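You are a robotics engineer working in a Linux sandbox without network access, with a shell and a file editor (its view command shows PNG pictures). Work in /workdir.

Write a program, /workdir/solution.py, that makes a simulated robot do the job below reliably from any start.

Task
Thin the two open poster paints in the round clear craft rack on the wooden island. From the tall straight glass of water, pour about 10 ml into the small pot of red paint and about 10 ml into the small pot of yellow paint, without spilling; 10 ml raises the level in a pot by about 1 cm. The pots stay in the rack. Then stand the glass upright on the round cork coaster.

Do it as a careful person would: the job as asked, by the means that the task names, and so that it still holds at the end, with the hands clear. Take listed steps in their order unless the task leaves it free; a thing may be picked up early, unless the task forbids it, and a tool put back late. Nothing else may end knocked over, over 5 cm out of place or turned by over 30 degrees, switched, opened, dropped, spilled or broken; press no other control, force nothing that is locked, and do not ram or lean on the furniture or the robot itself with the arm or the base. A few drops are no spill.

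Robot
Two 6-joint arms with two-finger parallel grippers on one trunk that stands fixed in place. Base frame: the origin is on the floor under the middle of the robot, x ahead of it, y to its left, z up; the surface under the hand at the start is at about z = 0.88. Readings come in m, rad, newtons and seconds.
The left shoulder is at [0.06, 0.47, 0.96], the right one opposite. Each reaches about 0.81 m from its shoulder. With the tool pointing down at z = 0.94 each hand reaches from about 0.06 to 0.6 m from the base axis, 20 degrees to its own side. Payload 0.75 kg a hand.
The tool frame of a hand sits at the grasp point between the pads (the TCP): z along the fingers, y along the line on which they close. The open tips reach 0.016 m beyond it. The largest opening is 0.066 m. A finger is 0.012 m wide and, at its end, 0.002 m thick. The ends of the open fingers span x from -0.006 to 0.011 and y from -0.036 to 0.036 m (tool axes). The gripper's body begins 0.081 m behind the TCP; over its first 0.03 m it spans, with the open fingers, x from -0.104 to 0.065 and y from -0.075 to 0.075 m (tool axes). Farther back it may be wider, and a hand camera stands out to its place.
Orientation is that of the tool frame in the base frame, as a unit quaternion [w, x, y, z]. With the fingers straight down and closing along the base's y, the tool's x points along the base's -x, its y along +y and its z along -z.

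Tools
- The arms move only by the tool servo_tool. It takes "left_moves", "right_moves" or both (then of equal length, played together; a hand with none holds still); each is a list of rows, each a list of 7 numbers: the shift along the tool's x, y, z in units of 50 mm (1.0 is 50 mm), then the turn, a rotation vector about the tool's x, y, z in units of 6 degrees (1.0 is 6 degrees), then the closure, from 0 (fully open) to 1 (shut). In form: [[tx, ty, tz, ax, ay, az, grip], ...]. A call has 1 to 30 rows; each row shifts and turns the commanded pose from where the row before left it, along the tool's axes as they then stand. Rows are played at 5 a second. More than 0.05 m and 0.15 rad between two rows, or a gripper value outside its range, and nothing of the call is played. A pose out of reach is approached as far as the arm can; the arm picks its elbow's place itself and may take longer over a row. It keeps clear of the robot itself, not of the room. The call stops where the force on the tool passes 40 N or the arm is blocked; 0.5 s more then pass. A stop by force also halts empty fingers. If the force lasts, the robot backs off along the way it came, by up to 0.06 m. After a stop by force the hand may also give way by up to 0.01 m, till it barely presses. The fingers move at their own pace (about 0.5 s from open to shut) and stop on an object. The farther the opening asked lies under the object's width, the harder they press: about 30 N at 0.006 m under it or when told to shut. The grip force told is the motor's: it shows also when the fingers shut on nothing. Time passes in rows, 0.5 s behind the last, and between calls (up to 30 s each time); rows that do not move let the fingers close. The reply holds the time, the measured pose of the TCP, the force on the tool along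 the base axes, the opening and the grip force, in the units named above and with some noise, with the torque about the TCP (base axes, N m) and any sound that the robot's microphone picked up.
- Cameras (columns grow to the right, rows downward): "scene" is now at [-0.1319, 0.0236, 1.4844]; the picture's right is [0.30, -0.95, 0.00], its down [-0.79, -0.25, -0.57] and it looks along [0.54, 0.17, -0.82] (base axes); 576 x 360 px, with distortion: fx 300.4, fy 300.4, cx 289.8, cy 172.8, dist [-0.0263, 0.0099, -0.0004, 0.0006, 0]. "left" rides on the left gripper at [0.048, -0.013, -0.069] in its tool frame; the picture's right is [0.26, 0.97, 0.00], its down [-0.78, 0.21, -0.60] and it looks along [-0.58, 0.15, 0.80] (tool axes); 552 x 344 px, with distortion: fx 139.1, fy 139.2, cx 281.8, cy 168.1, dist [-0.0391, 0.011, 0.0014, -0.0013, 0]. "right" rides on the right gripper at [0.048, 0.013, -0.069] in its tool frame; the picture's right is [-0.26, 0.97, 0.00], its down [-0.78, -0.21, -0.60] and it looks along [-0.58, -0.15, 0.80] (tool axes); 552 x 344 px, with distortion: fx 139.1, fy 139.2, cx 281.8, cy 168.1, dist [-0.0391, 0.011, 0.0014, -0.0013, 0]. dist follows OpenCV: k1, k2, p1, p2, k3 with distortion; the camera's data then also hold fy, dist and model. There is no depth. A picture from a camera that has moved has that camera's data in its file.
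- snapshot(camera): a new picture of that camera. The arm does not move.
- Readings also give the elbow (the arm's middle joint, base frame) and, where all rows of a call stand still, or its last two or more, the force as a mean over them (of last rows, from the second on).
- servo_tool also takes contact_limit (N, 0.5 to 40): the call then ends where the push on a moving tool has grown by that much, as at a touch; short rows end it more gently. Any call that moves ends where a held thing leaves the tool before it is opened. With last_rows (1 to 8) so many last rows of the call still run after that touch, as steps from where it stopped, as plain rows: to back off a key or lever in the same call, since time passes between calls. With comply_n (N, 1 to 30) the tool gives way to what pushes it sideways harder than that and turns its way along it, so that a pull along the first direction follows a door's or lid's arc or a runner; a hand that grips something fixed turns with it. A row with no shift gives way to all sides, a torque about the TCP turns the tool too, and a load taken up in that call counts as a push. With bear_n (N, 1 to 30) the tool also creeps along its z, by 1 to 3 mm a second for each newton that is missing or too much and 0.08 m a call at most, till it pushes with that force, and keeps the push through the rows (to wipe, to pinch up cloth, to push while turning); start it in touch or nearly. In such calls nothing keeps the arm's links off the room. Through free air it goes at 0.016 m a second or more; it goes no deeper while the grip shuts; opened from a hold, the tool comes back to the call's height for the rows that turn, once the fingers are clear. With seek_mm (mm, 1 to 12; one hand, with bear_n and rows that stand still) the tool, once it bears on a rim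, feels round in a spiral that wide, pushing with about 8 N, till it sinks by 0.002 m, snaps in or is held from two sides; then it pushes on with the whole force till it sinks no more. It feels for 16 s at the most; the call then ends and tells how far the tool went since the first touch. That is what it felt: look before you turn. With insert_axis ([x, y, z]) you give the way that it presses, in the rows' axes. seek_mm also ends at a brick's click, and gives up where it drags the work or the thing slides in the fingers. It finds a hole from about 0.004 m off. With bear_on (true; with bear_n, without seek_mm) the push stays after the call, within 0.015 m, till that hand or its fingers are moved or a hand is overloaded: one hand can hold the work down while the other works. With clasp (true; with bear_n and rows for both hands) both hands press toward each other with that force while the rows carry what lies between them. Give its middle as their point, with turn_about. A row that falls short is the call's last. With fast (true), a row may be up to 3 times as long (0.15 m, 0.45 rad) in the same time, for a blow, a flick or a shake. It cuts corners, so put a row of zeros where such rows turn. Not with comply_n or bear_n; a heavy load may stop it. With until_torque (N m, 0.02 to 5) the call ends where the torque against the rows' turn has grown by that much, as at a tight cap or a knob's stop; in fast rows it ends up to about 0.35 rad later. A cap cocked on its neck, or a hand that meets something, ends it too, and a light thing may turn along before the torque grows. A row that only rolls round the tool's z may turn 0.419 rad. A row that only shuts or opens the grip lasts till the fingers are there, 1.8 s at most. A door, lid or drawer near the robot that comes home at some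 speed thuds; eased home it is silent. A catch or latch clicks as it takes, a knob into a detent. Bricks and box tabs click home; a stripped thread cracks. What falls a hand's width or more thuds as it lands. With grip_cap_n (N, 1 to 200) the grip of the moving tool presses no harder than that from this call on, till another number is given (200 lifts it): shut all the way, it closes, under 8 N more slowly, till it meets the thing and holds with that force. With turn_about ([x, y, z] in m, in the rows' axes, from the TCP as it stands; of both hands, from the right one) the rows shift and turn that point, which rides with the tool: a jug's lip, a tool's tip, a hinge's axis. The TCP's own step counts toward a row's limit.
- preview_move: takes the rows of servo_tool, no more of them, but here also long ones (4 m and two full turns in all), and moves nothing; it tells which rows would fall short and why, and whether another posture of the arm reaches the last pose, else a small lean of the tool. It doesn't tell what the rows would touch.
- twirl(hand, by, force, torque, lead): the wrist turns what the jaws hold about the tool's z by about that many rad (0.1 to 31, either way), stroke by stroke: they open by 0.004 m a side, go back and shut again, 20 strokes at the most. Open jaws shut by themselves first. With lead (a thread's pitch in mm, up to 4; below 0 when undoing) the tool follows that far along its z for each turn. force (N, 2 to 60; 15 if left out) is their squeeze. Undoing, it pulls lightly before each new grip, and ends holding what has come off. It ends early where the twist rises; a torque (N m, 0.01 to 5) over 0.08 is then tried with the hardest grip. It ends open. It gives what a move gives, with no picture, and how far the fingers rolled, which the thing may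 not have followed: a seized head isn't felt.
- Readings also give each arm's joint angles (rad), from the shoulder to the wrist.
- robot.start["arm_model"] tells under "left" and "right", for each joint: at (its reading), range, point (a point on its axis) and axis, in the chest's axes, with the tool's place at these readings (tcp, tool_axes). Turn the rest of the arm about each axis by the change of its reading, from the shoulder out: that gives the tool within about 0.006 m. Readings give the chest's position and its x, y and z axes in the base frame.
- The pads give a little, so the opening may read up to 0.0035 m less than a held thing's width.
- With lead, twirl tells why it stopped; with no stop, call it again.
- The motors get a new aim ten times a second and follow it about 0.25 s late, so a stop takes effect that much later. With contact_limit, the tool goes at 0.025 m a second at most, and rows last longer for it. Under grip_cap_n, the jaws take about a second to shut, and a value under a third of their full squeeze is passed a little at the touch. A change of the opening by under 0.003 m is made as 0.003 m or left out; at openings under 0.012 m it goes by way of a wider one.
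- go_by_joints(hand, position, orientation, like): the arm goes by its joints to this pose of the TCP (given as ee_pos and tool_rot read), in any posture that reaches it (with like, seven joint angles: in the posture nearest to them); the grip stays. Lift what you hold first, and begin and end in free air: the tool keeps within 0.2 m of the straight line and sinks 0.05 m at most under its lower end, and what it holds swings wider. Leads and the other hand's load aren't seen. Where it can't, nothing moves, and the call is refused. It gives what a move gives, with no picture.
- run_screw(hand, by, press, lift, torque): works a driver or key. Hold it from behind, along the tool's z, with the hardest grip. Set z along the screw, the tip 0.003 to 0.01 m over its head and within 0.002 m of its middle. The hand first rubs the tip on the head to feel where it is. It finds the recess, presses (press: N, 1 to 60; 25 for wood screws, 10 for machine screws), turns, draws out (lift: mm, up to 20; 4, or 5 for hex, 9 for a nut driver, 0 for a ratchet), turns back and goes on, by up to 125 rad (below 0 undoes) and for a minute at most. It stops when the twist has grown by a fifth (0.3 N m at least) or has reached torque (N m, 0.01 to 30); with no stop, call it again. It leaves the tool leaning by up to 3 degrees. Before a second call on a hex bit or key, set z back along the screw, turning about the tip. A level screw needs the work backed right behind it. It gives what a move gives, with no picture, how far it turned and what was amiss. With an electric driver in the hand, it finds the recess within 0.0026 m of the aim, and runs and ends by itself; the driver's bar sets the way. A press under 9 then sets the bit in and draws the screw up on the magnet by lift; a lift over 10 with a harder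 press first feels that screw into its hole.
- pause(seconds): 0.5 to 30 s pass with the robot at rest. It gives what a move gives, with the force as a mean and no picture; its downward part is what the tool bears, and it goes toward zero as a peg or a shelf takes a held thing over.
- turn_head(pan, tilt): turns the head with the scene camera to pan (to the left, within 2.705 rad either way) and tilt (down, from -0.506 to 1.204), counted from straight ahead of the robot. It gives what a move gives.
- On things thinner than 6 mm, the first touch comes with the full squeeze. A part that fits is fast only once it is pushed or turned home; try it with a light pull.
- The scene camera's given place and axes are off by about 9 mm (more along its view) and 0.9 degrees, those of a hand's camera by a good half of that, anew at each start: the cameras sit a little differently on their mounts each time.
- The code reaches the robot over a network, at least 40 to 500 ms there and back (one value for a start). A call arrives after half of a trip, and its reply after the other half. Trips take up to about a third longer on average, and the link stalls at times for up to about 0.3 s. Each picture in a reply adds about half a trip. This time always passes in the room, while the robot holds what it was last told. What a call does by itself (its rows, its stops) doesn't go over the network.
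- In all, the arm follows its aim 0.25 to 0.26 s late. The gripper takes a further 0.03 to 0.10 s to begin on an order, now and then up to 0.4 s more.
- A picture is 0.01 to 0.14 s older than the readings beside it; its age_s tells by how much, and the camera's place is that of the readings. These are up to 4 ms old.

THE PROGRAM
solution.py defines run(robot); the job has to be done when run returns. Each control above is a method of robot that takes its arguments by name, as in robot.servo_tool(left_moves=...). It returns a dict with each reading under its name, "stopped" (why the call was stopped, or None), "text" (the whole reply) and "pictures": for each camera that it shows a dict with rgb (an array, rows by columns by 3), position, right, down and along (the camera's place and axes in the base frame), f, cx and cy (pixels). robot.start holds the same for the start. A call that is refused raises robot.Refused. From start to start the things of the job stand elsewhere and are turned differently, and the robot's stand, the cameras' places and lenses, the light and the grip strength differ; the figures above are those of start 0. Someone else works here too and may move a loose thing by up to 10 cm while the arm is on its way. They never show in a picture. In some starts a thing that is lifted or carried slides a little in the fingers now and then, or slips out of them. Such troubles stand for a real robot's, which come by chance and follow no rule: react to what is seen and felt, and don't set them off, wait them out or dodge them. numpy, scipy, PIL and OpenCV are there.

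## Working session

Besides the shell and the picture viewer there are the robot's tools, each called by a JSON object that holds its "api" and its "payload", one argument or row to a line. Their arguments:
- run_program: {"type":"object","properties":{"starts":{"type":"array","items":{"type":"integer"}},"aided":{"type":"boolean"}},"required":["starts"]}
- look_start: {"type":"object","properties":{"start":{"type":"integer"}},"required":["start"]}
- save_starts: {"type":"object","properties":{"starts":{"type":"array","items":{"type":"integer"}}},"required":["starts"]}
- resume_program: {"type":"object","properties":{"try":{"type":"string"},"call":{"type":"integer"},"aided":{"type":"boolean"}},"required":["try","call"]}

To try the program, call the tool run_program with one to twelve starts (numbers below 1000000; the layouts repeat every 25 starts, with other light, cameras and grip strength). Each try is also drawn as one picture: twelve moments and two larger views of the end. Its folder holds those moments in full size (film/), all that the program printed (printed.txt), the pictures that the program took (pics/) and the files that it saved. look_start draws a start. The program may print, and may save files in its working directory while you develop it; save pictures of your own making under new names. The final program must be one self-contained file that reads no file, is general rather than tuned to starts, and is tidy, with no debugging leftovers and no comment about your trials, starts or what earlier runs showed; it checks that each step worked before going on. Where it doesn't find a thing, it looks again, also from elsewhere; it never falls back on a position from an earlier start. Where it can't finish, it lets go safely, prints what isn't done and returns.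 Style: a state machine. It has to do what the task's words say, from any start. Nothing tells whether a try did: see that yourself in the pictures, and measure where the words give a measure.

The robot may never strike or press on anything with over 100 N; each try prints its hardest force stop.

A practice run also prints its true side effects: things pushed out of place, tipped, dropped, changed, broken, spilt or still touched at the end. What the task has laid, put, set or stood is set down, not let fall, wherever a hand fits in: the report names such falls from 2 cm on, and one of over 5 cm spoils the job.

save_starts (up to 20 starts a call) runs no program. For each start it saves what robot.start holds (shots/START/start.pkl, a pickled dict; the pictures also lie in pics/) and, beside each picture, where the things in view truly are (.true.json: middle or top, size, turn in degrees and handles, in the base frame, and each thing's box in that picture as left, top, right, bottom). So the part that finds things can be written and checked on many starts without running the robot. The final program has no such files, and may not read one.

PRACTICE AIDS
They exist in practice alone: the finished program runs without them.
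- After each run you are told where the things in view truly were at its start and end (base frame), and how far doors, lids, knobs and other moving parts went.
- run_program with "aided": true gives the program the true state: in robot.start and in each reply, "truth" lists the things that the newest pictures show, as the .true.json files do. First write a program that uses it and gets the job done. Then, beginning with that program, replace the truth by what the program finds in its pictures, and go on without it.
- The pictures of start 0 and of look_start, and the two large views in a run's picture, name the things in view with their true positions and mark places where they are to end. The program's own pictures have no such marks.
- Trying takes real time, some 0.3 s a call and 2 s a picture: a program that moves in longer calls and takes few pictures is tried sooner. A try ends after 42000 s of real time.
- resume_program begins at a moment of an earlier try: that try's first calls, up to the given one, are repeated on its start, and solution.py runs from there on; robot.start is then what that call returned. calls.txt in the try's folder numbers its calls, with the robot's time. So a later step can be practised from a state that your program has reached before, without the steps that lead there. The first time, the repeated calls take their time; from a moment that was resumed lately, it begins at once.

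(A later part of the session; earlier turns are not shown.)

View /workdir/dev/m0.png

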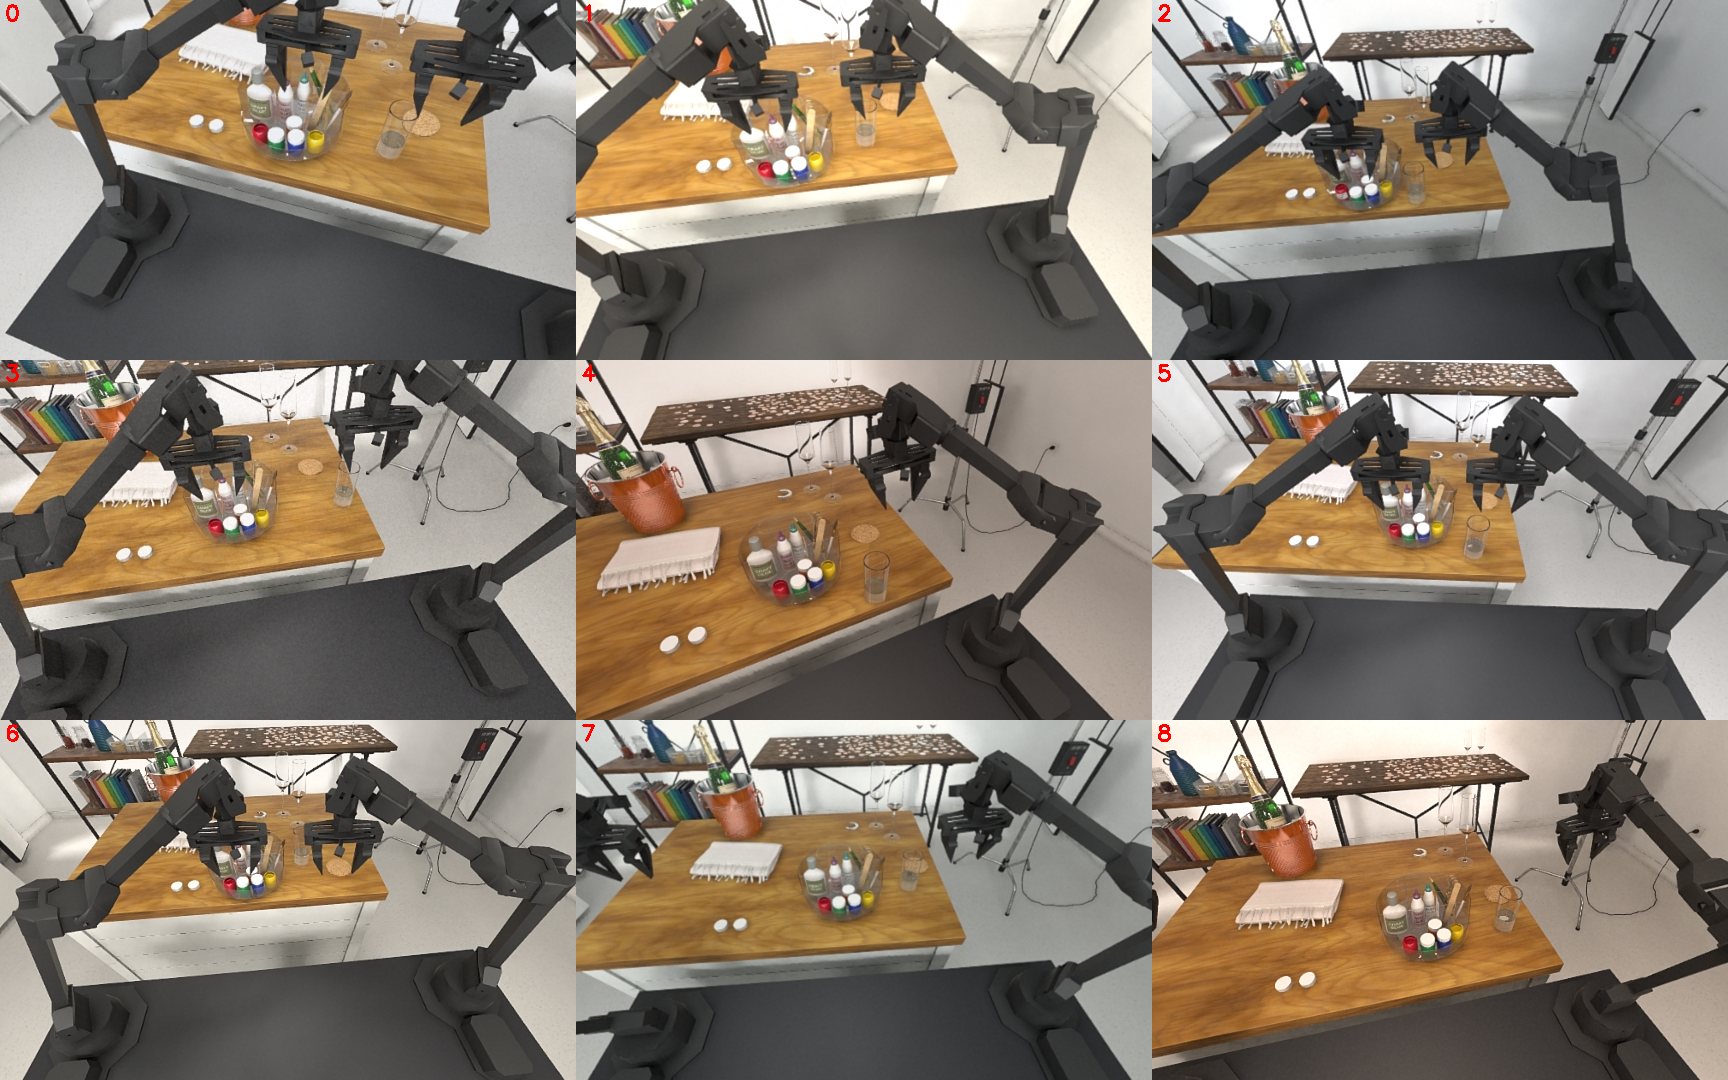

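View /workdir/dev/m1.png

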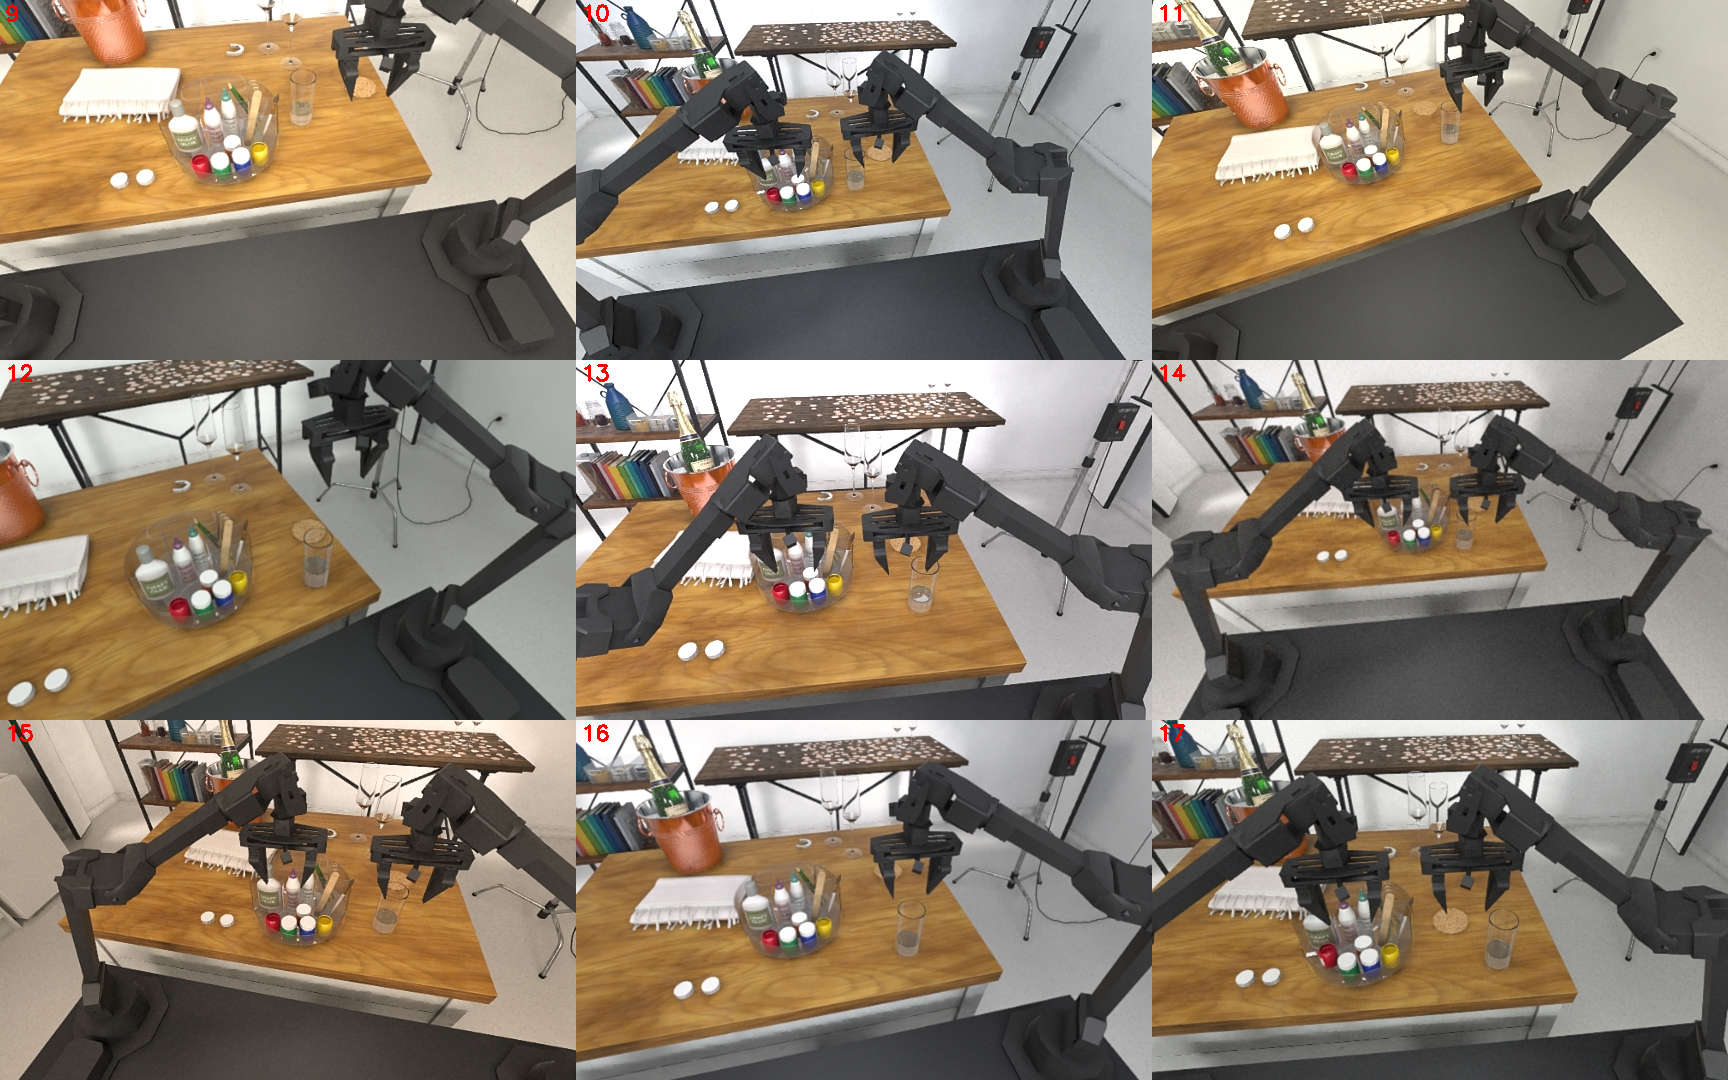

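```bash
cd /workdir; cat > dev/zoom.py <<'E'
import pickle, numpy as np, cv2, json,sys
def proj(p,X):
    d=np.asarray(X)-p['position']
    x=d@p['right']/(d@p['along']); y=d@p['down']/(d@p['along'])
    k1,k2,p1,p2,_=p['dist']; r2=x*x+y*y; s=1+k1*r2+k2*r2*r2
    return np.array([p['cx']+p['f']*(x*s+2*p1*x*y+p2*(r2+2*x*x)),p['cy']+p['fy']*(y*s+p1*(r2+2*y*y)+2*p2*x*y)])
ims=[]
for s in [4,8,12,23]:
    d=pickle.load(open(f'shots/{s}/start.pkl','rb'))
    p=d['pictures']['scene']
    th=json.load(open(f'shots/{s}/pics/000_scene.true.json'))['things']
    pots=[t['centre'] for t in th if t['name']=='poster paint pot']
    y=min(pots,key=lambda c:c[1])
    u,v=proj(p,np.array(y)+[0.03,0,0.02]).astype(int)
    im=p['rgb'][v-65:v+55,u-100:u+90,::-1]
    ims.append(cv2.resize(im,None,fx=4.5,fy=4.5,interpolation=cv2.INTER_CUBIC))
cv2.imwrite('dev/z.png',np.vstack([np.hstack(ims[:2]),np.hstack(ims[2:])]))
E
python3 dev/zoom.py; python3 - <<'E'
import json
for s in (4,8,17,2,14,24):
    th={}
    for c in ['scene','left','right']:
        for t in json.load(open(f'/workdir/shots/{s}/pics/000_{c}.true.json'))['things']:
            th[(t['name'],tuple(t['centre']))]=t
    pots=[c for (n,c) in th if n=='poster paint pot']
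    y=min(pots,key=lambda c:c[1])
    print(s,y)
    for (n,c),t in sorted(th.items()):
        print('   ',n,[round(c[0]-y[0],3),round(c[1]-y[1],3),c[2]],t['size'],t['tilt'],t['foot_top_z'])
E
```

```text
4 (0.393, -0.155, 0.92)
    art brush [0.072, -0.037, 0.967] [0.01, 0.01, 0.146] 18 [0.896, 1.038]
    coaster [0.143, -0.179, 0.883] [0.1, 0.1, 0.006] 0 [0.88, 0.886]
    glue cap [0.077, 0.1, 1.029] [0.022, 0.022, 0.028] 0 [1.015, 1.043]
    glue cap [0.107, 0.061, 1.023] [0.022, 0.022, 0.028] 0 [1.009, 1.037]
    green pencil [0.117, 0.023, 0.971] [0.007, 0.008, 0.156] 21 [0.897, 1.045]
    paint pot lid [-0.031, 0.09, 0.951] [0.039, 0.039, 0.013] 0 [0.944, 0.957]
    paint pot lid [-0.024, 0.043, 0.951] [0.039, 0.039, 0.013] 0 [0.944, 0.957]
    paint pot lid [0.017, 0.06, 0.951] [0.039, 0.039, 0.013] 0 [0.944, 0.957]
    poster paint pot [-0.024, 0.043, 0.92] [0.041, 0.041, 0.047] 0 [0.897, 0.944]
    poster paint pot [-0.015, 0.138, 0.92] [0.041, 0.041, 0.047] 0 [0.897, 0.944]
    poster paint pot [0.0, 0.0, 0.92] [0.041, 0.041, 0.047] 0 [0.897, 0.944]
    tall glass [-0.11, -0.097, 0.955] [0.064, 0.062, 0.15] 0 [0.88, 1.03]
    wooden craft stick [0.05, 0.007, 0.983] [0.018, 0.002, 0.175] 14 [0.895, 1.07]
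    wooden craft stick [0.061, 0.006, 0.983] [0.018, 0.002, 0.175] 11 [0.896, 1.071]
    wooden craft stick [0.072, 0.005, 0.984] [0.018, 0.002, 0.175] 9 [0.896, 1.071]
    wooden craft stick [0.083, 0.005, 0.984] [0.018, 0.002, 0.175] 7 [0.896, 1.072]
8 (0.343, -0.169, 0.92)
    art brush [0.072, -0.037, 0.967] [0.01, 0.01, 0.146] 18 [0.896, 1.038]
    coaster [0.175, -0.207, 0.883] [0.1, 0.1, 0.006] 0 [0.88, 0.886]
    glue cap [0.107, 0.061, 1.023] [0.022, 0.022, 0.028] 0 [1.009, 1.037]
    green pencil [0.117, 0.023, 0.971] [0.007, 0.008, 0.156] 21 [0.897, 1.045]
    green pencil [0.131, 0.018, 0.968] [0.007, 0.008, 0.156] 26 [0.897, 1.04]
    paint pot lid [-0.043, 0.419, 0.886] [0.039, 0.039, 0.013] 0 [0.88, 0.893]
    paint pot lid [-0.043, 0.479, 0.886] [0.039, 0.039, 0.013] 0 [0.88, 0.893]
    paint pot lid [-0.024, 0.043, 0.951] [0.039, 0.039, 0.013] 0 [0.944, 0.957]
    paint pot lid [0.017, 0.06, 0.951] [0.039, 0.039, 0.013] 0 [0.944, 0.957]
    poster paint pot [-0.015, 0.138, 0.92] [0.041, 0.041, 0.047] 0 [0.897, 0.944]
    poster paint pot [0.0, 0.0, 0.92] [0.041, 0.041, 0.047] 0 [0.897, 0.944]
    tall glass [0.022, -0.162, 0.955] [0.064, 0.062, 0.15] 0 [0.88, 1.03]
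    wooden craft stick [0.05, 0.007, 0.983] [0.018, 0.002, 0.175] 14 [0.895, 1.07]
    wooden craft stick [0.061, 0.006, 0.983] [0.018, 0.002, 0.175] 11 [0.896, 1.071]
    wooden craft stick [0.072, 0.005, 0.984] [0.018, 0.002, 0.175] 9 [0.896, 1.071]
    wooden craft stick [0.083, 0.005, 0.984] [0.018, 0.002, 0.175] 7 [0.896, 1.072]
17 (0.36, 0.07, 0.92)
    coaster [0.14, -0.158, 0.883] [0.1, 0.1, 0.006] 0 [0.88, 0.886]
    glue cap [0.071, 0.168, 1.029] [0.029, 0.029, 0.033] 0 [1.012, 1.045]
    glue cap [0.077, 0.1, 1.029] [0.022, 0.022, 0.028] 0 [1.015, 1.043]
    glue cap [0.107, 0.061, 1.023] [0.022, 0.022, 0.028] 0 [1.009, 1.037]
    paint pot lid [-0.031, 0.09, 0.951] [0.039, 0.039, 0.013] 0 [0.944, 0.957]
    paint pot lid [-0.024, 0.043, 0.951] [0.039, 0.039, 0.013] 0 [0.944, 0.957]
    paint pot lid [0.017, 0.06, 0.951] [0.039, 0.039, 0.013] 0 [0.944, 0.957]
    poster paint pot [-0.031, 0.09, 0.92] [0.041, 0.041, 0.047] 0 [0.897, 0.944]
    poster paint pot [-0.024, 0.043, 0.92] [0.041, 0.041, 0.047] 0 [0.897, 0.944]
    poster paint pot [0.0, 0.0, 0.92] [0.041, 0.041, 0.047] 0 [0.897, 0.944]
    poster paint pot [0.014, 0.145, 0.92] [0.041, 0.041, 0.047] 0 [0.897, 0.944]
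    tall glass [-0.011, -0.253, 0.955] [0.064, 0.062, 0.15] 0 [0.88, 1.03]
    wooden craft stick [0.05, 0.007, 0.983] [0.018, 0.002, 0.175] 14 [0.895, 1.07]
    wooden craft stick [0.061, 0.006, 0.983] [0.018, 0.002, 0.175] 11 [0.896, 1.071]
    wooden craft stick [0.072, 0.005, 0.984] [0.018, 0.002, 0.175] 9 [0.896, 1.071]
    wooden craft stick [0.083, 0.005, 0.984] [0.018, 0.002, 0.175] 7 [0.896, 1.072]
2 (0.412, 0.12, 0.92)
    art brush [0.072, -0.037, 0.967] [0.01, 0.01, 0.146] 18 [0.896, 1.038]
    coaster [0.172, -0.201, 0.883] [0.1, 0.1, 0.006] 0 [0.88, 0.886]
    glue cap [0.077, 0.1, 1.029] [0.022, 0.022, 0.028] 0 [1.015, 1.043]
    paint pot lid [-0.031, 0.09, 0.951] [0.039, 0.039, 0.013] 0 [0.944, 0.957]
    paint pot lid [-0.024, 0.043, 0.951] [0.039, 0.039, 0.013] 0 [0.944, 0.957]
    paint pot lid [0.017, 0.06, 0.951] [0.039, 0.039, 0.013] 0 [0.944, 0.957]
    poster paint pot [-0.031, 0.09, 0.92] [0.041, 0.041, 0.047] 0 [0.897, 0.944]
    poster paint pot [-0.024, 0.043, 0.92] [0.041, 0.041, 0.047] 0 [0.897, 0.944]
    poster paint pot [0.0, 0.0, 0.92] [0.041, 0.041, 0.047] 0 [0.897, 0.944]
    poster paint pot [0.002, 0.148, 0.92] [0.041, 0.041, 0.047] 0 [0.897, 0.944]
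    poster paint pot [0.017, 0.06, 0.92] [0.041, 0.041, 0.047] 0 [0.897, 0.944]
    tall glass [-0.023, -0.099, 0.955] [0.064, 0.062, 0.15] 0 [0.88, 1.03]
    wooden craft stick [0.05, 0.007, 0.983] [0.018, 0.002, 0.175] 14 [0.895, 1.07]
    wooden craft stick [0.061, 0.006, 0.983] [0.018, 0.002, 0.175] 11 [0.896, 1.071]
    wooden craft stick [0.072, 0.005, 0.984] [0.018, 0.002, 0.175] 9 [0.896, 1.071]
    wooden craft stick [0.083, 0.005, 0.984] [0.018, 0.002, 0.175] 7 [0.896, 1.072]
14 (0.443, -0.032, 0.92)
    coaster [0.191, -0.193, 0.883] [0.1, 0.1, 0.006] 0 [0.88, 0.886]
    glue cap [0.071, 0.168, 1.029] [0.029, 0.029, 0.033] 0 [1.012, 1.045]
    glue cap [0.077, 0.1, 1.029] [0.022, 0.022, 0.028] 0 [1.015, 1.043]
    glue cap [0.107, 0.061, 1.023] [0.022, 0.022, 0.028] 0 [1.009, 1.037]
    paint pot lid [-0.031, 0.09, 0.951] [0.039, 0.039, 0.013] 0 [0.944, 0.957]
    paint pot lid [-0.024, 0.043, 0.951] [0.039, 0.039, 0.013] 0 [0.944, 0.957]
    paint pot lid [0.018, 0.06, 0.951] [0.039, 0.039, 0.013] 0 [0.944, 0.957]
    poster paint pot [-0.031, 0.09, 0.92] [0.041, 0.041, 0.047] 0 [0.897, 0.944]
    poster paint pot [-0.024, 0.043, 0.92] [0.041, 0.041, 0.047] 0 [0.897, 0.944]
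    poster paint pot [-0.013, 0.148, 0.92] [0.041, 0.041, 0.047] 0 [0.897, 0.944]
    poster paint pot [0.0, 0.0, 0.92] [0.041, 0.041, 0.047] 0 [0.897, 0.944]
    poster paint pot [0.018, 0.06, 0.92] [0.041, 0.041, 0.047] 0 [0.897, 0.944]
    tall glass [-0.035, -0.096, 0.955] [0.064, 0.062, 0.15] 0 [0.88, 1.03]
    wooden craft stick [0.05, 0.007, 0.983] [0.018, 0.002, 0.175] 14 [0.895, 1.07]
    wooden craft stick [0.061, 0.006, 0.983] [0.018, 0.002, 0.175] 11 [0.896, 1.071]
    wooden craft stick [0.072, 0.005, 0.984] [0.018, 0.002, 0.175] 9 [0.896, 1.071]
24 (0.474, 0.12, 0.92)
    art brush [0.072, -0.037, 0.967] [0.01, 0.01, 0.146] 18 [0.896, 1.038]
    coaster [-0.005, -0.27, 0.883] [0.1, 0.1, 0.006] 0 [0.88, 0.886]
    glue cap [0.077, 0.1, 1.029] [0.022, 0.022, 0.028] 0 [1.015, 1.043]
    paint pot lid [-0.031, 0.09, 0.951] [0.039, 0.039, 0.013] 0 [0.944, 0.957]
    paint pot lid [-0.024, 0.043, 0.951] [0.039, 0.039, 0.013] 0 [0.944, 0.957]
    paint pot lid [0.017, 0.06, 0.951] [0.039, 0.039, 0.013] 0 [0.944, 0.957]
    poster paint pot [-0.031, 0.09, 0.92] [0.041, 0.041, 0.047] 0 [0.897, 0.944]
    poster paint pot [-0.024, 0.043, 0.92] [0.041, 0.041, 0.047] 0 [0.897, 0.944]
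    poster paint pot [0.0, 0.0, 0.92] [0.041, 0.041, 0.047] 0 [0.897, 0.944]
    poster paint pot [0.012, 0.149, 0.92] [0.041, 0.041, 0.047] 0 [0.897, 0.944]
    poster paint pot [0.017, 0.06, 0.92] [0.041, 0.041, 0.047] 0 [0.897, 0.944]
    tall glass [-0.033, -0.147, 0.955] [0.064, 0.062, 0.15] 0 [0.88, 1.03]
    wooden craft stick [0.05, 0.007, 0.983] [0.018, 0.002, 0.175] 14 [0.895, 1.07]
    wooden craft stick [0.061, 0.006, 0.983] [0.018, 0.002, 0.175] 11 [0.896, 1.071]
    wooden craft stick [0.072, 0.005, 0.984] [0.018, 0.002, 0.175] 9 [0.896, 1.071]
    wooden craft stick [0.083, 0.005, 0.984] [0.018, 0.002, 0.175] 7 [0.896, 1.072]
```

View /workdir/dev/z.png

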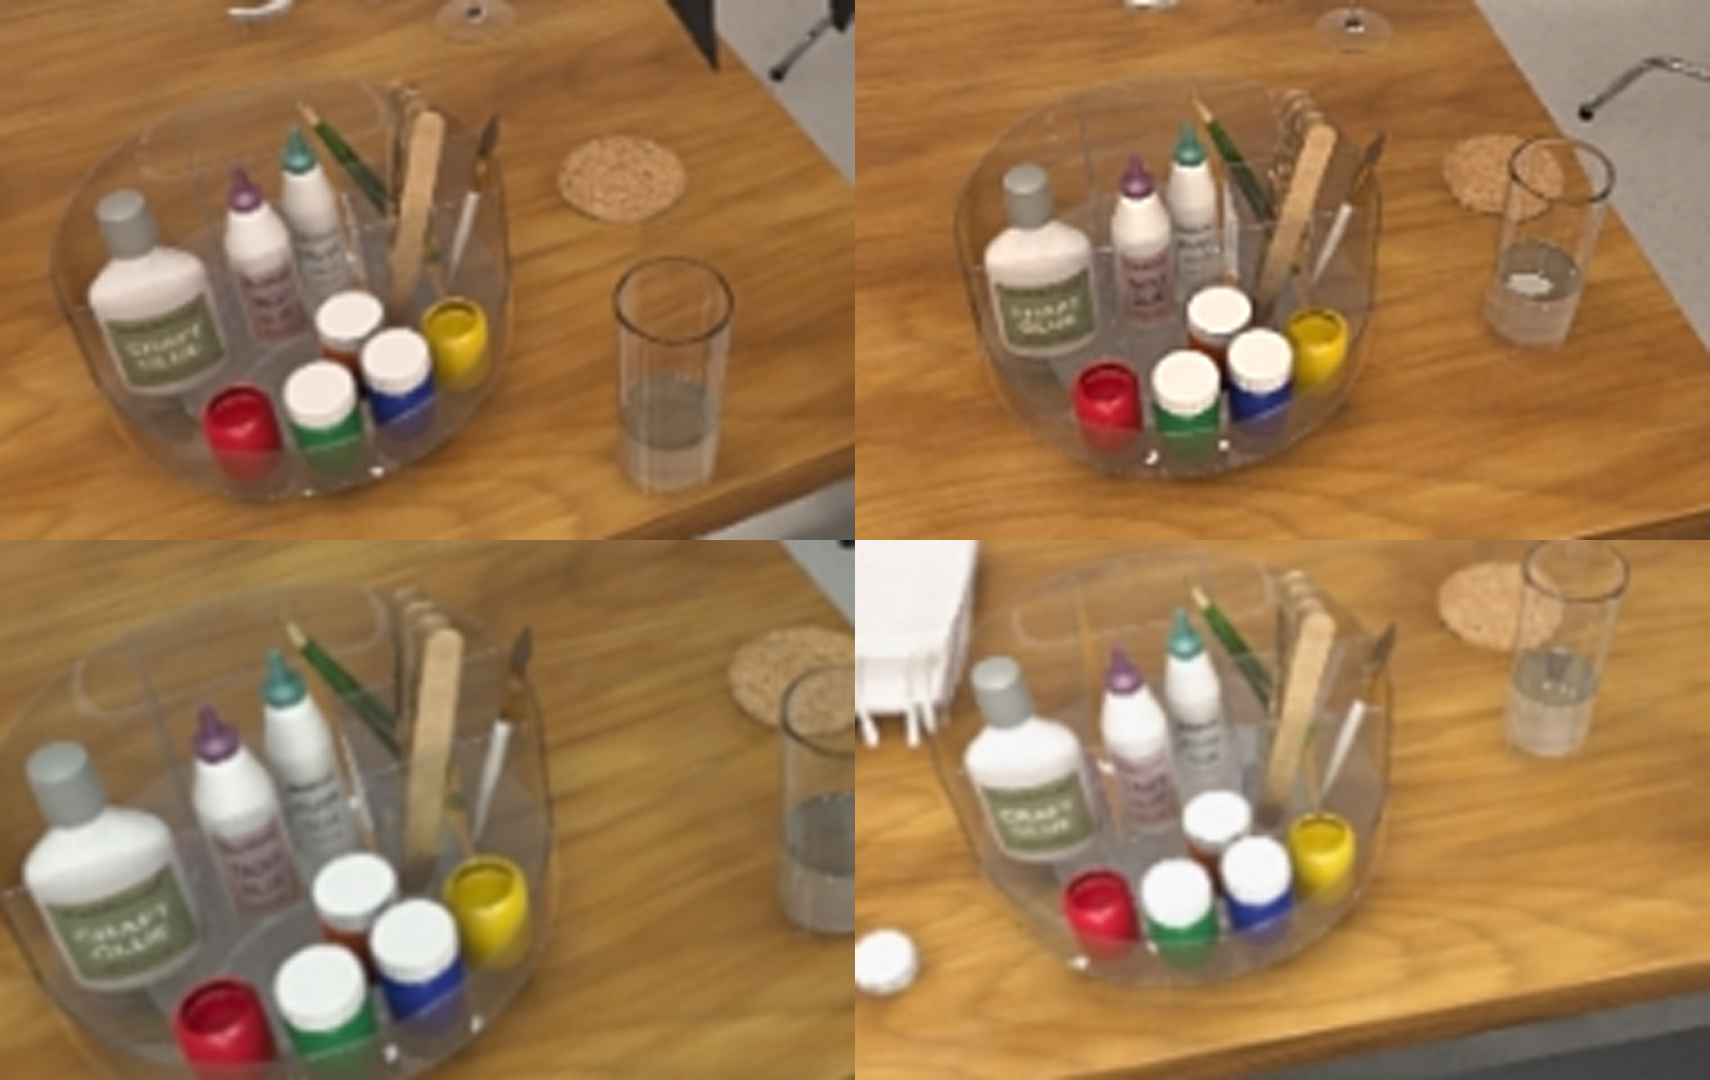

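```bash
cd /workdir; cat > dev/lib0.py <<'E'
import numpy as np, cv2, pickle, time
from scipy.spatial.transform import Rotation as Rot
np.set_printoptions(precision=4, suppress=True, linewidth=160)
def unit(v):
    v=np.asarray(v,float); return v/np.linalg.norm(v)
def rotv(v): return Rot.from_rotvec(v).as_matrix()
def logr(R): return Rot.from_matrix(R).as_rotvec()
def qmat(q): return Rot.from_quat([q[1],q[2],q[3],q[0]]).as_matrix()
def matq(R):
    q=Rot.from_matrix(R).as_quat(); return [float(q[3]),float(q[0]),float(q[1]),float(q[2])]
def tool_R(az,pitch,roll=0.0):
    """tool z at azimuth az, pitched down by pitch (deg); roll 0 has the camera below"""
    a,p=np.radians([az,pitch])
    z=np.array([np.cos(a)*np.cos(p),np.sin(a)*np.cos(p),-np.sin(p)])
    y=np.array([-np.sin(a),np.cos(a),0]); x=np.cross(y,z)
    return np.column_stack([x,y,z])@rotv([0,0,np.radians(roll)])
def proj(p,X):
    d=np.asarray(X,float)-p['position']
    zc=d@p['along']; x=d@p['right']/zc; y=d@p['down']/zc
    k1,k2,p1,p2,_=p['dist']; r2=x*x+y*y; s=1+k1*r2+k2*r2*r2
    return np.stack([p['cx']+p['f']*(x*s+2*p1*x*y+p2*(r2+2*x*x)),p['cy']+p['fy']*(y*s+p1*(r2+2*y*y)+2*p2*x*y)],-1)
class Rig:
    def __init__(s,robot):
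        s.r=robot; s.last=robot.start; s.log=[]
        s.cmd={h:s.pose(h) for h in('left','right')}
        s.grip={'left':0.0,'right':0.0}
    def pose(s,h): return np.array(s.last[h+'_ee_pos']),qmat(s.last[h+'_tool_rot'])
    def note(s,rep,tag):
        s.last=rep; s.log.append((tag,rep,{h:(c[0].copy(),c[1].copy()) for h,c in s.cmd.items()})); return rep
    def go(s,h,p,R,grip=None,step=0.03,turn=0.12,hold=0,tag='go',**kw):
        p=np.array(p,float); p0,R0=s.cmd[h]; w=logr(R0.T@R)
        if grip is not None: s.grip[h]=grip
        n=int(max(1,np.ceil(np.linalg.norm(p-p0)/step),np.ceil(np.linalg.norm(w)/turn)))
        rows=[]; Rc=R0
        for i in range(n):
            rows.append([*(Rc.T@(p-p0)/n/0.05),*(w/n/np.radians(6)),s.grip[h]]); Rc=Rc@rotv(w/n)
        rows+=[[0,0,0,0,0,0,s.grip[h]]]*hold
        s.cmd[h]=(p,R)
        for i in range(0,len(rows),30):
            rep=s.note(s.r.servo_tool(**{h+'_moves':[[float(v) for v in r] for r in rows[i:i+30]]},**kw),tag)
        pm,Rm=s.pose(h)
        print(tag,h,'t',rep['t'],'stop',rep['stopped'],'dp',(pm-p)*1000,'dr',np.degrees(logr(Rm@R.T)),'q',rep[h+'_joint angles'],'F',rep[h+'_ft_force'],'gap',rep[h+'_finger_gap'],rep[h+'_gripper_force'],'pics',list(rep.get('pictures',{})))
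        return rep
    def snap(s,c,tag='snap'):
        rep=s.r.snapshot(camera=c); s.log.append((tag,rep,dict(s.cmd))); return rep['pictures'][c]
    def save(s): pickle.dump(s.log,open('log.pkl','wb'))
E
cat > dev/e1.py <<'E'
def run(robot):
    g=Rig(robot)
    print(robot.start.keys())
    T=robot.start['truth']; print(T if not isinstance(T,list) else T[:3])
    p,R=g.cmd['right']
    rep=g.go('right',p,R); print(rep['text']); print(rep.keys())
    for i in range(2): g.go('right',p,R)
    for i in range(6): g.go('right',p+[0,0,0.001*(i+1)],R)
    p,R=g.cmd['right']
    for i in range(8): g.go('right',p,R@rotv([0,0,np.radians(0.3*(i+1))]))
    red=np.array([0.378,-0.017,0.944]); yel=np.array([0.393,-0.155,0.944]); gl=np.array([0.283,-0.252,0.88])
    g.go('left',[0.28,0.1,1.15],tool_R(-50,70))
    rep=g.r.snapshot(camera='left'); print(rep['text'],rep.keys())
    g.go('left',red+[-0.02,0.03,0.10],tool_R(-50,70)); g.snap('left')
    g.go('left',red+[-0.03,0.03,0.05],tool_R(-50,70)); g.snap('left')
    g.go('left',red+[-0.03,0.0,0.05],tool_R(-50,90)); g.snap('left')
    g.go('left',red+[-0.06,0.0,0.08],tool_R(-70,60)); g.snap('left')
    g.go('left',yel+[-0.06,0.04,0.07],tool_R(-70,60)); g.snap('left')
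    g.go('left',gl+[-0.02,0.12,0.13],tool_R(-75,60)); g.snap('left'); g.snap('scene'); g.snap('right')
    g.go('left',gl+[-0.02,0.14,0.07],tool_R(-75,35)); g.snap('left'); g.snap('scene'); g.snap('right')
    g.save()
E
cat dev/lib0.py dev/e1.py > solution.py
```

```text
(no output)
```

{"api": "run_program", "payload": {
  "starts": [4],
  "aided": true
}}

```text
start 4: the program ran to its end; ended at 34 s after 37 calls; force stops 0; side effects: none; picture: runs/003_start4/film.png
truly, at the start (base frame, m): tall glass middle [0.283, -0.252, 0.955], turned -48.0 degrees; poster paint pot middle [0.378, -0.017, 0.92], turned -90.0 degrees; poster paint pot middle [0.393, -0.155, 0.92], turned -90.0 degrees; coaster middle [0.536, -0.334, 0.883], turned -131.0 degrees; art brush middle [0.465, -0.192, 0.967], turned -90.0 degrees; wooden craft stick middle [0.443, -0.148, 0.983], turned -90.0 degrees; wooden craft stick middle [0.454, -0.149, 0.983], turned -90.0 degrees; wooden craft stick middle [0.465, -0.15, 0.984], turned -90.0 degrees; wooden craft stick middle [0.476, -0.15, 0.984], turned -90.0 degrees; paint pot lid middle [0.369, -0.112, 0.951], turned -90.0 degrees; paint pot lid middle [0.41, -0.095, 0.951], turned -90.0 degrees; glue cap middle [0.5, -0.094, 1.023], turned -90.0 degrees; poster paint pot middle [0.369, -0.112, 0.92], turned -90.0 degrees; paint pot lid middle [0.362, -0.065, 0.951], turned -90.0 degrees; glue cap middle [0.47, -0.055, 1.029], turned -90.0 degrees; green pencil middle [0.51, -0.132, 0.971], turned -90.0 degrees
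truly, at the end (base frame, m): tall glass middle [0.283, -0.252, 0.955], turned -48.0 degrees; poster paint pot middle [0.378, -0.017, 0.92], turned -90.0 degrees; poster paint pot middle [0.393, -0.155, 0.92], turned -90.0 degrees; coaster middle [0.536, -0.334, 0.883], turned -131.0 degrees; poster paint pot middle [0.369, -0.112, 0.92], turned -90.0 degrees; poster paint pot middle [0.362, -0.065, 0.92], turned -90.0 degrees; paint pot lid middle [0.369, -0.112, 0.951], turned -90.0 degrees; paint pot lid middle [0.362, -0.065, 0.951], turned -90.0 degrees; poster paint pot middle [0.41, -0.095, 0.92], turned -90.0 degrees; paint pot lid middle [0.41, -0.095, 0.951], turned -90.0 degrees; wooden craft stick middle [0.443, -0.148, 0.983], turned -90.0 degrees; wooden craft stick middle [0.454, -0.149, 0.983], turned -90.0 degrees; turntable base middle [0.47, -0.075, 0.885], turned -90.0 degrees; tacky glue bottle middle [0.47, -0.055, 0.956], turned -90.0 degrees; wooden craft stick middle [0.465, -0.15, 0.984], turned -90.0 degrees; craft turntable middle [0.484, -0.081, 0.928], turned to -0.0 degrees (shut 0.0, open 360.0)
truly, parts that move: craft turntable turns from 0 (shut) to 360 (open) degrees: -0 at the start, -0 to -0 on the way, -0 at the end
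0, 1.257, 0.003, 2.019, 0.637] F [-4.2, -3.6, -4.8] gap 0.066 0.0 pics []
go right t 11.1 stop None dp [-1.7 -0.9  1.1] dr [ 0.1179 -0.1133  0.0976] q [0.635, -0.129, 0.0, 1.257, 0.003, 2.019, 0.646] F [-4.0, -3.6, -1.9] gap 0.066 0.1 pics []
go right t 12.0 stop None dp [-1.7 -0.9  1.1] dr [ 0.1177 -0.2277  0.0541] q [0.635, -0.129, 0.0, 1.257, 0.002, 2.018, 0.651] F [-3.2, -4.3, -3.4] gap 0.066 0.0 pics []
go right t 13.0 stop None dp [-1.6 -0.8  1.1] dr [ 0.1195 -0.2268  0.3541] q [0.635, -0.129, 0.0, 1.257, 0.002, 2.018, 0.651] F [-3.4, -4.8, -1.9] gap 0.066 0.0 pics []
go right t 13.9 stop None dp [-1.5 -0.8  1.2] dr [ 0.1199 -0.2266  0.3103] q [0.637, -0.129, 0.0, 1.257, 0.002, 2.018, 0.658] F [-3.0, -3.8, -3.5] gap 0.066 0.1 pics []
go right t 14.8 stop None dp [-1.5 -0.8  1.2] dr [ 0.1208 -0.2261  0.3812] q [0.637, -0.129, 0.0, 1.257, 0.002, 2.018, 0.663] F [-3.4, -3.6, -3.2] gap 0.066 0.1 pics []
go right t 15.8 stop None dp [-1.7 -0.4  1.2] dr [ 0.238  -0.1136  0.3368] q [0.637, -0.129, 0.0, 1.257, 0.003, 2.018, 0.668] F [-5.5, -2.7, -5.6] gap 0.066 0.1 pics []
go left t 19.2 stop None dp [-1.2  3.9 -4.5] dr [ 1.1022 -0.0393  0.483 ] q [1.07, 0.044, 0.0, 1.267, -0.08, 1.504, 0.194] F [-5.5, 13.1, -9.1] gap 0.066 0.1 pics []
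taken dict_keys(['stopped', 'text', 'taken', 'truth', 'pictures'])
go left t 21.5 stop None dp [-2.3  2.6 -3.5] dr [ 1.3521 -0.1778  0.1645] q [1.018, 0.428, 0.0, 1.073, -0.068, 1.314, 0.15] F [-11.8, 16.9, -6.8] gap 0.066 0.0 pics []
go left t 22.9 stop None dp [ 2.4  0.2 -6.4] dr [ 1.3825 -0.0672  0.2585] q [1.03, 0.429, 0.0, 1.246, -0.073, 1.141, 0.176] F [5.9, -8.2, 4.8] gap 0.066 0.0 pics []
go left t 24.6 stop None dp [ 2.4  3.7 -4.3] dr [-0.4705 -1.5515  0.3056] q [1.037, 0.929, 0.0, 0.312, -0.019, 1.881, 0.162] F [-8.9, 15.7, -4.7] gap 0.066 0.1 pics []
go left t 26.9 stop None dp [  2.3   3.  -22. ] dr [ 1.663  -0.6574  0.4117] q [1.056, 0.346, 0.0, 1.375, 0.073, 0.923, -0.194] F [11.5, -18.8, 2.3] gap 0.066 0.1 pics []
go left t 28.8 stop None dp [ 0.5  6.4 -5. ] dr [-0.1743 -1.21   -0.1231] q [1.119, 0.71, 0.0, 0.752, 0.04, 1.148, -0.119] F [-12.3, 24.9, -8.9] gap 0.066 0.0 pics []
go left t 30.5 stop None dp [  1.7   1.8 -29.6] dr [ 1.923  -0.5662 -0.14  ] q [1.236, 0.705, 0.0, 0.845, 0.021, 1.1, -0.086] F [11.8, -30.7, 3.9] gap 0.066 0.1 pics []
go left t 33.1 stop None dp [ -1.    1.7 -25.8] dr [ 1.6896 -1.1175 -0.8377] q [1.211, 0.499, 0.0, 1.606, 0.611, 0.127, -0.696] F [8.1, -16.6, -7.7] gap 0.066 0.1 pics []
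```

```bash
cd /workdir; ls runs/003_start4 runs/003_start4/pics | head -60; cut -c1-420 runs/003_start4/printed.txt | head -42; cat > dev/sheet.py <<'E'
import sys,glob,cv2,numpy as np
# sheet.py out cols scale files...
out,cols,sc=sys.argv[1],int(sys.argv[2]),float(sys.argv[3]); ims=[]
for f in sys.argv[4:]:
    im=cv2.imread(f); c=np.zeros((360,576,3),np.uint8); h,w=im.shape[:2]
    if h>360 or w>576: im=cv2.resize(im,(576,360)); h,w=360,576
    c[:h,:w]=im; c=cv2.resize(c,None,fx=sc,fy=sc,interpolation=cv2.INTER_CUBIC)
    cv2.putText(c,f.split('/')[-1][:-4],(5,18),0,0.55,(0,0,255),2); ims.append(c)
while len(ims)%cols: ims.append(np.zeros_like(ims[0]))
cv2.imwrite(out,np.vstack([np.hstack(ims[i:i+cols]) for i in range(0,len(ims),cols)]))
E
python3 dev/sheet.py dev/s.png 3 1 $(ls runs/003_start4/pics/*.png | grep -v 000_)
```

```text
runs/003_start4:
calls.txt
film
film.png
log.pkl
pics
printed.txt
solution.py

runs/003_start4/pics:
000_left.json
000_left.png
000_right.json
000_right.png
000_scene.json
000_scene.png
022_left.json
022_left.png
024_left.json
024_left.png
026_left.json
026_left.png
029_left.json
029_left.png
031_left.json
031_left.png
033_left.json
033_left.png
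036_left.json
036_left.png
037_scene.json
037_scene.png
038_right.json
038_right.png
040_left.json
040_left.png
041_scene.json
041_scene.png
042_right.json
042_right.png
dict_keys(['stopped', 'text', 't', 'left_ee_pos', 'left_tool_rot', 'left_ft_force', 'left_ft_torque', 'left_finger_gap', 'left_gripper_force', 'left_joint angles', 'left_elbow', 'right_ee_pos', 'right_tool_rot', 'right_ft_force', 'right_ft_torque', 'right_finger_gap', 'right_gripper_force', 'right_joint angles', 'right_elbow', 'chest position', 'chest axes', 'head pan, tilt', 'truth', 'pictures', 'arm_model'])
[{'name': 'tall glass', 'centre': [0.283, -0.252, 0.955], 'size': [0.064, 0.062, 0.15], 'yaw': -48.0, 'tilt': 0, 'foot_top_z': [0.88, 1.03]}, {'name': 'poster paint pot', 'centre': [0.378, -0.017, 0.92], 'size': [0.041, 0.041, 0.047], 'yaw': -90.0, 'tilt': 0, 'foot_top_z': [0.897, 0.944]}, {'name': 'poster paint pot', 'centre': [0.393, -0.155, 0.92], 'size': [0.041, 0.041, 0.047], 'yaw': -90.0, 'tilt': 0, 'foot_top_z
go right t 0.8 stop None dp [0.1 0.  0. ] dr [0. 0. 0.] q [0.635, -0.131, 0.0, 1.285, 0.002, 1.997, 0.632] F [1.5, -0.7, 0.4] gap 0.066 0.1 pics []
t: 0.8
left_ee_pos: [0.3007, 0.47, 1.1849]
left_tool_rot: [-0.002, 0.002, 1.0, 0.0]
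left_ft_force: [-0.6, 0.7, 0.0]
left_mean force: [0.39, 0.75, 0.58]
left_ft_torque: [-0.12, 0.04, -0.04]
left_finger_gap: 0.066
left_gripper_force: 0.2
left_joint angles: [0.002, -0.304, 0.0, 1.461, 0.0, 1.99, -0.003]
left_elbow: [0.0271, 0.47, 1.2639]
right_ee_pos: [0.2952, -0.2963, 1.1868]
right_tool_rot: [-0.004, -0.002, 1.0, -0.002]
right_ft_force: [1.5, -0.7, 0.4]
right_mean force: [0.94, -0.15, 0.91]
right_ft_torque: [0.24, -0.08, 0.02]
right_finger_gap: 0.066
right_gripper_force: 0.1
right_joint angles: [0.635, -0.131, 0.0, 1.285, 0.002, 1.997, 0.632]
right_elbow: [0.076, -0.4581, 1.265]
right joints allow a turn about the tool's z of: [2.269, -3.665]
chest position: [-0.0, 0.0, 0.96]
chest axes: [[1.0, 0.0, 0.0], [0.0, 1.0, 0.0], [0.0, 0.0, 1.0]]
head pan, tilt: [-0.414, 0.707]
dict_keys(['stopped', 'text', 't', 'left_ee_pos', 'left_tool_rot', 'left_ft_force', 'left_mean force', 'left_ft_torque', 'left_finger_gap', 'left_gripper_force', 'left_joint angles', 'left_elbow', 'right_ee_pos', 'right_tool_rot', 'right_ft_force', 'right_mean force', 'right_ft_torque', 'right_finger_gap', 'right_gripper_force', 'right_joint angles', 'right_elbow', "right joints allow a turn about the tool's z of", '
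go right t 1.8 stop None dp [ 0.   0.  -0.1] dr [0. 0. 0.] q [0.635, -0.131, 0.0, 1.285, 0.002, 1.997, 0.632] F [1.2, -0.2, 1.2] gap 0.066 0.1 pics []
go right t 2.7 stop None dp [ 0.   0.  -0.1] dr [-0.1146 -0.0002  0.0005] q [0.635, -0.131, 0.0, 1.286, 0.002, 1.997, 0.632] F [0.7, -0.3, 1.0] gap 0.066 0.1 pics []
go right t 3.6 stop None dp [-0.3 -0.2 -1.1] dr [-0.1146 -0.0002  0.0005] q [0.635, -0.131, 0.0, 1.286, 0.002, 1.998, 0.632] F [-2.4, -3.5, -5.8] gap 0.066 0.0 pics []
go right t 4.6 stop None dp [-0.9 -0.4 -1.3] dr [-0.2294  0.1141  0.0007] q [0.635, -0.131, 0.0, 1.283, 0.002, 2.002, 0.632] F [-6.2, -7.2, -12.6] gap 0.066 0.0 pics []
go right t 5.5 stop None dp [-0.8 -0.4 -1.9] dr [-0.1146 -0.0002  0.0005] q [0.635, -0.131, 0.0, 1.281, 0.002, 2.002, 0.632] F [-7.1, -3.1, -11.6] gap 0.066 0.1 pics []
go right t 6.5 stop None dp [-0.9 -0.7 -0.8] dr [ 0.0002 -0.1146  0.0002] q [0.635, -0.131, 0.0, 1.274, 0.002, 2.007, 0.632] F [-9.0, -5.1, -12.5] gap 0.066 0.0 pics []
go right t 7.4 stop None dp [-1.  -1.  -0.6] dr [ 0.0005 -0.2292  0.0005] q [0.635, -0.131, 0.0, 1.269, 0.002, 2.011, 0.632] F [-8.9, -5.4, -13.0] gap 0.066 0.0 pics []
go right t 8.3 stop None dp [-1.4 -0.8  0.6] dr [ 0.2296 -0.2287 -0.0005] q [0.635, -0.131, 0.0, 1.262, 0.002, 2.014, 0.632] F [-9.6, -6.4, -13.7] gap 0.066 0.1 pics []
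go right t 9.2 stop None dp [-1.5 -0.8  0.8] dr [ 0.2314 -0.2281  0.2995] q [0.635, -0.131, 0.0, 1.26, 0.002, 2.016, 0.632] F [-8.3, -6.3, -12.3] gap 0.066 0.0 pics []
go right t 10.2 stop None dp [-1.9 -0.7  1.1] dr [ 0.2322 -0.1136  0.2555] q [0.635, -0.129, 0.0, 1.257, 0.003, 2.019, 0.637] F [-4.2, -3.6, -4.8] gap 0.066 0.0 pics []
go right t 11.1 stop None dp [-1.7 -0.9  1.1] dr [ 0.1179 -0.1133  0.0976] q [0.635, -0.129, 0.0, 1.257, 0.003, 2.019, 0.646] F [-4.0, -3.6, -1.9] gap 0.066 0.1 pics []
go right t 12.0 stop None dp [-1.7 -0.9  1.1] dr [ 0.1177 -0.2277  0.0541] q [0.635, -0.129, 0.0, 1.257, 0.002, 2.018, 0.651] F [-3.2, -4.3, -3.4] gap 0.066 0.0 pics []
go right t 13.0 stop None dp [-1.6 -0.8  1.1] dr [ 0.1195 -0.2268  0.3541] q [0.635, -0.129, 0.0, 1.257, 0.002, 2.018, 0.651] F [-3.4, -4.8, -1.9] gap 0.066 0.0 pics []
go right t 13.9 stop None dp [-1.5 -0.8  1.2] dr [ 0.1199 -0.2266  0.3103] q [0.637, -0.129, 0.0, 1.257, 0.002, 2.018, 0.658] F [-3.0, -3.8, -3.5] gap 0.066 0.1 pics []
go right t 14.8 stop None dp [-1.5 -0.8  1.2] dr [ 0.1208 -0.2261  0.3812] q [0.637, -0.129, 0.0, 1.257, 0.002, 2.018, 0.663] F [-3.4, -3.6, -3.2] gap 0.066 0.1 pics []
```

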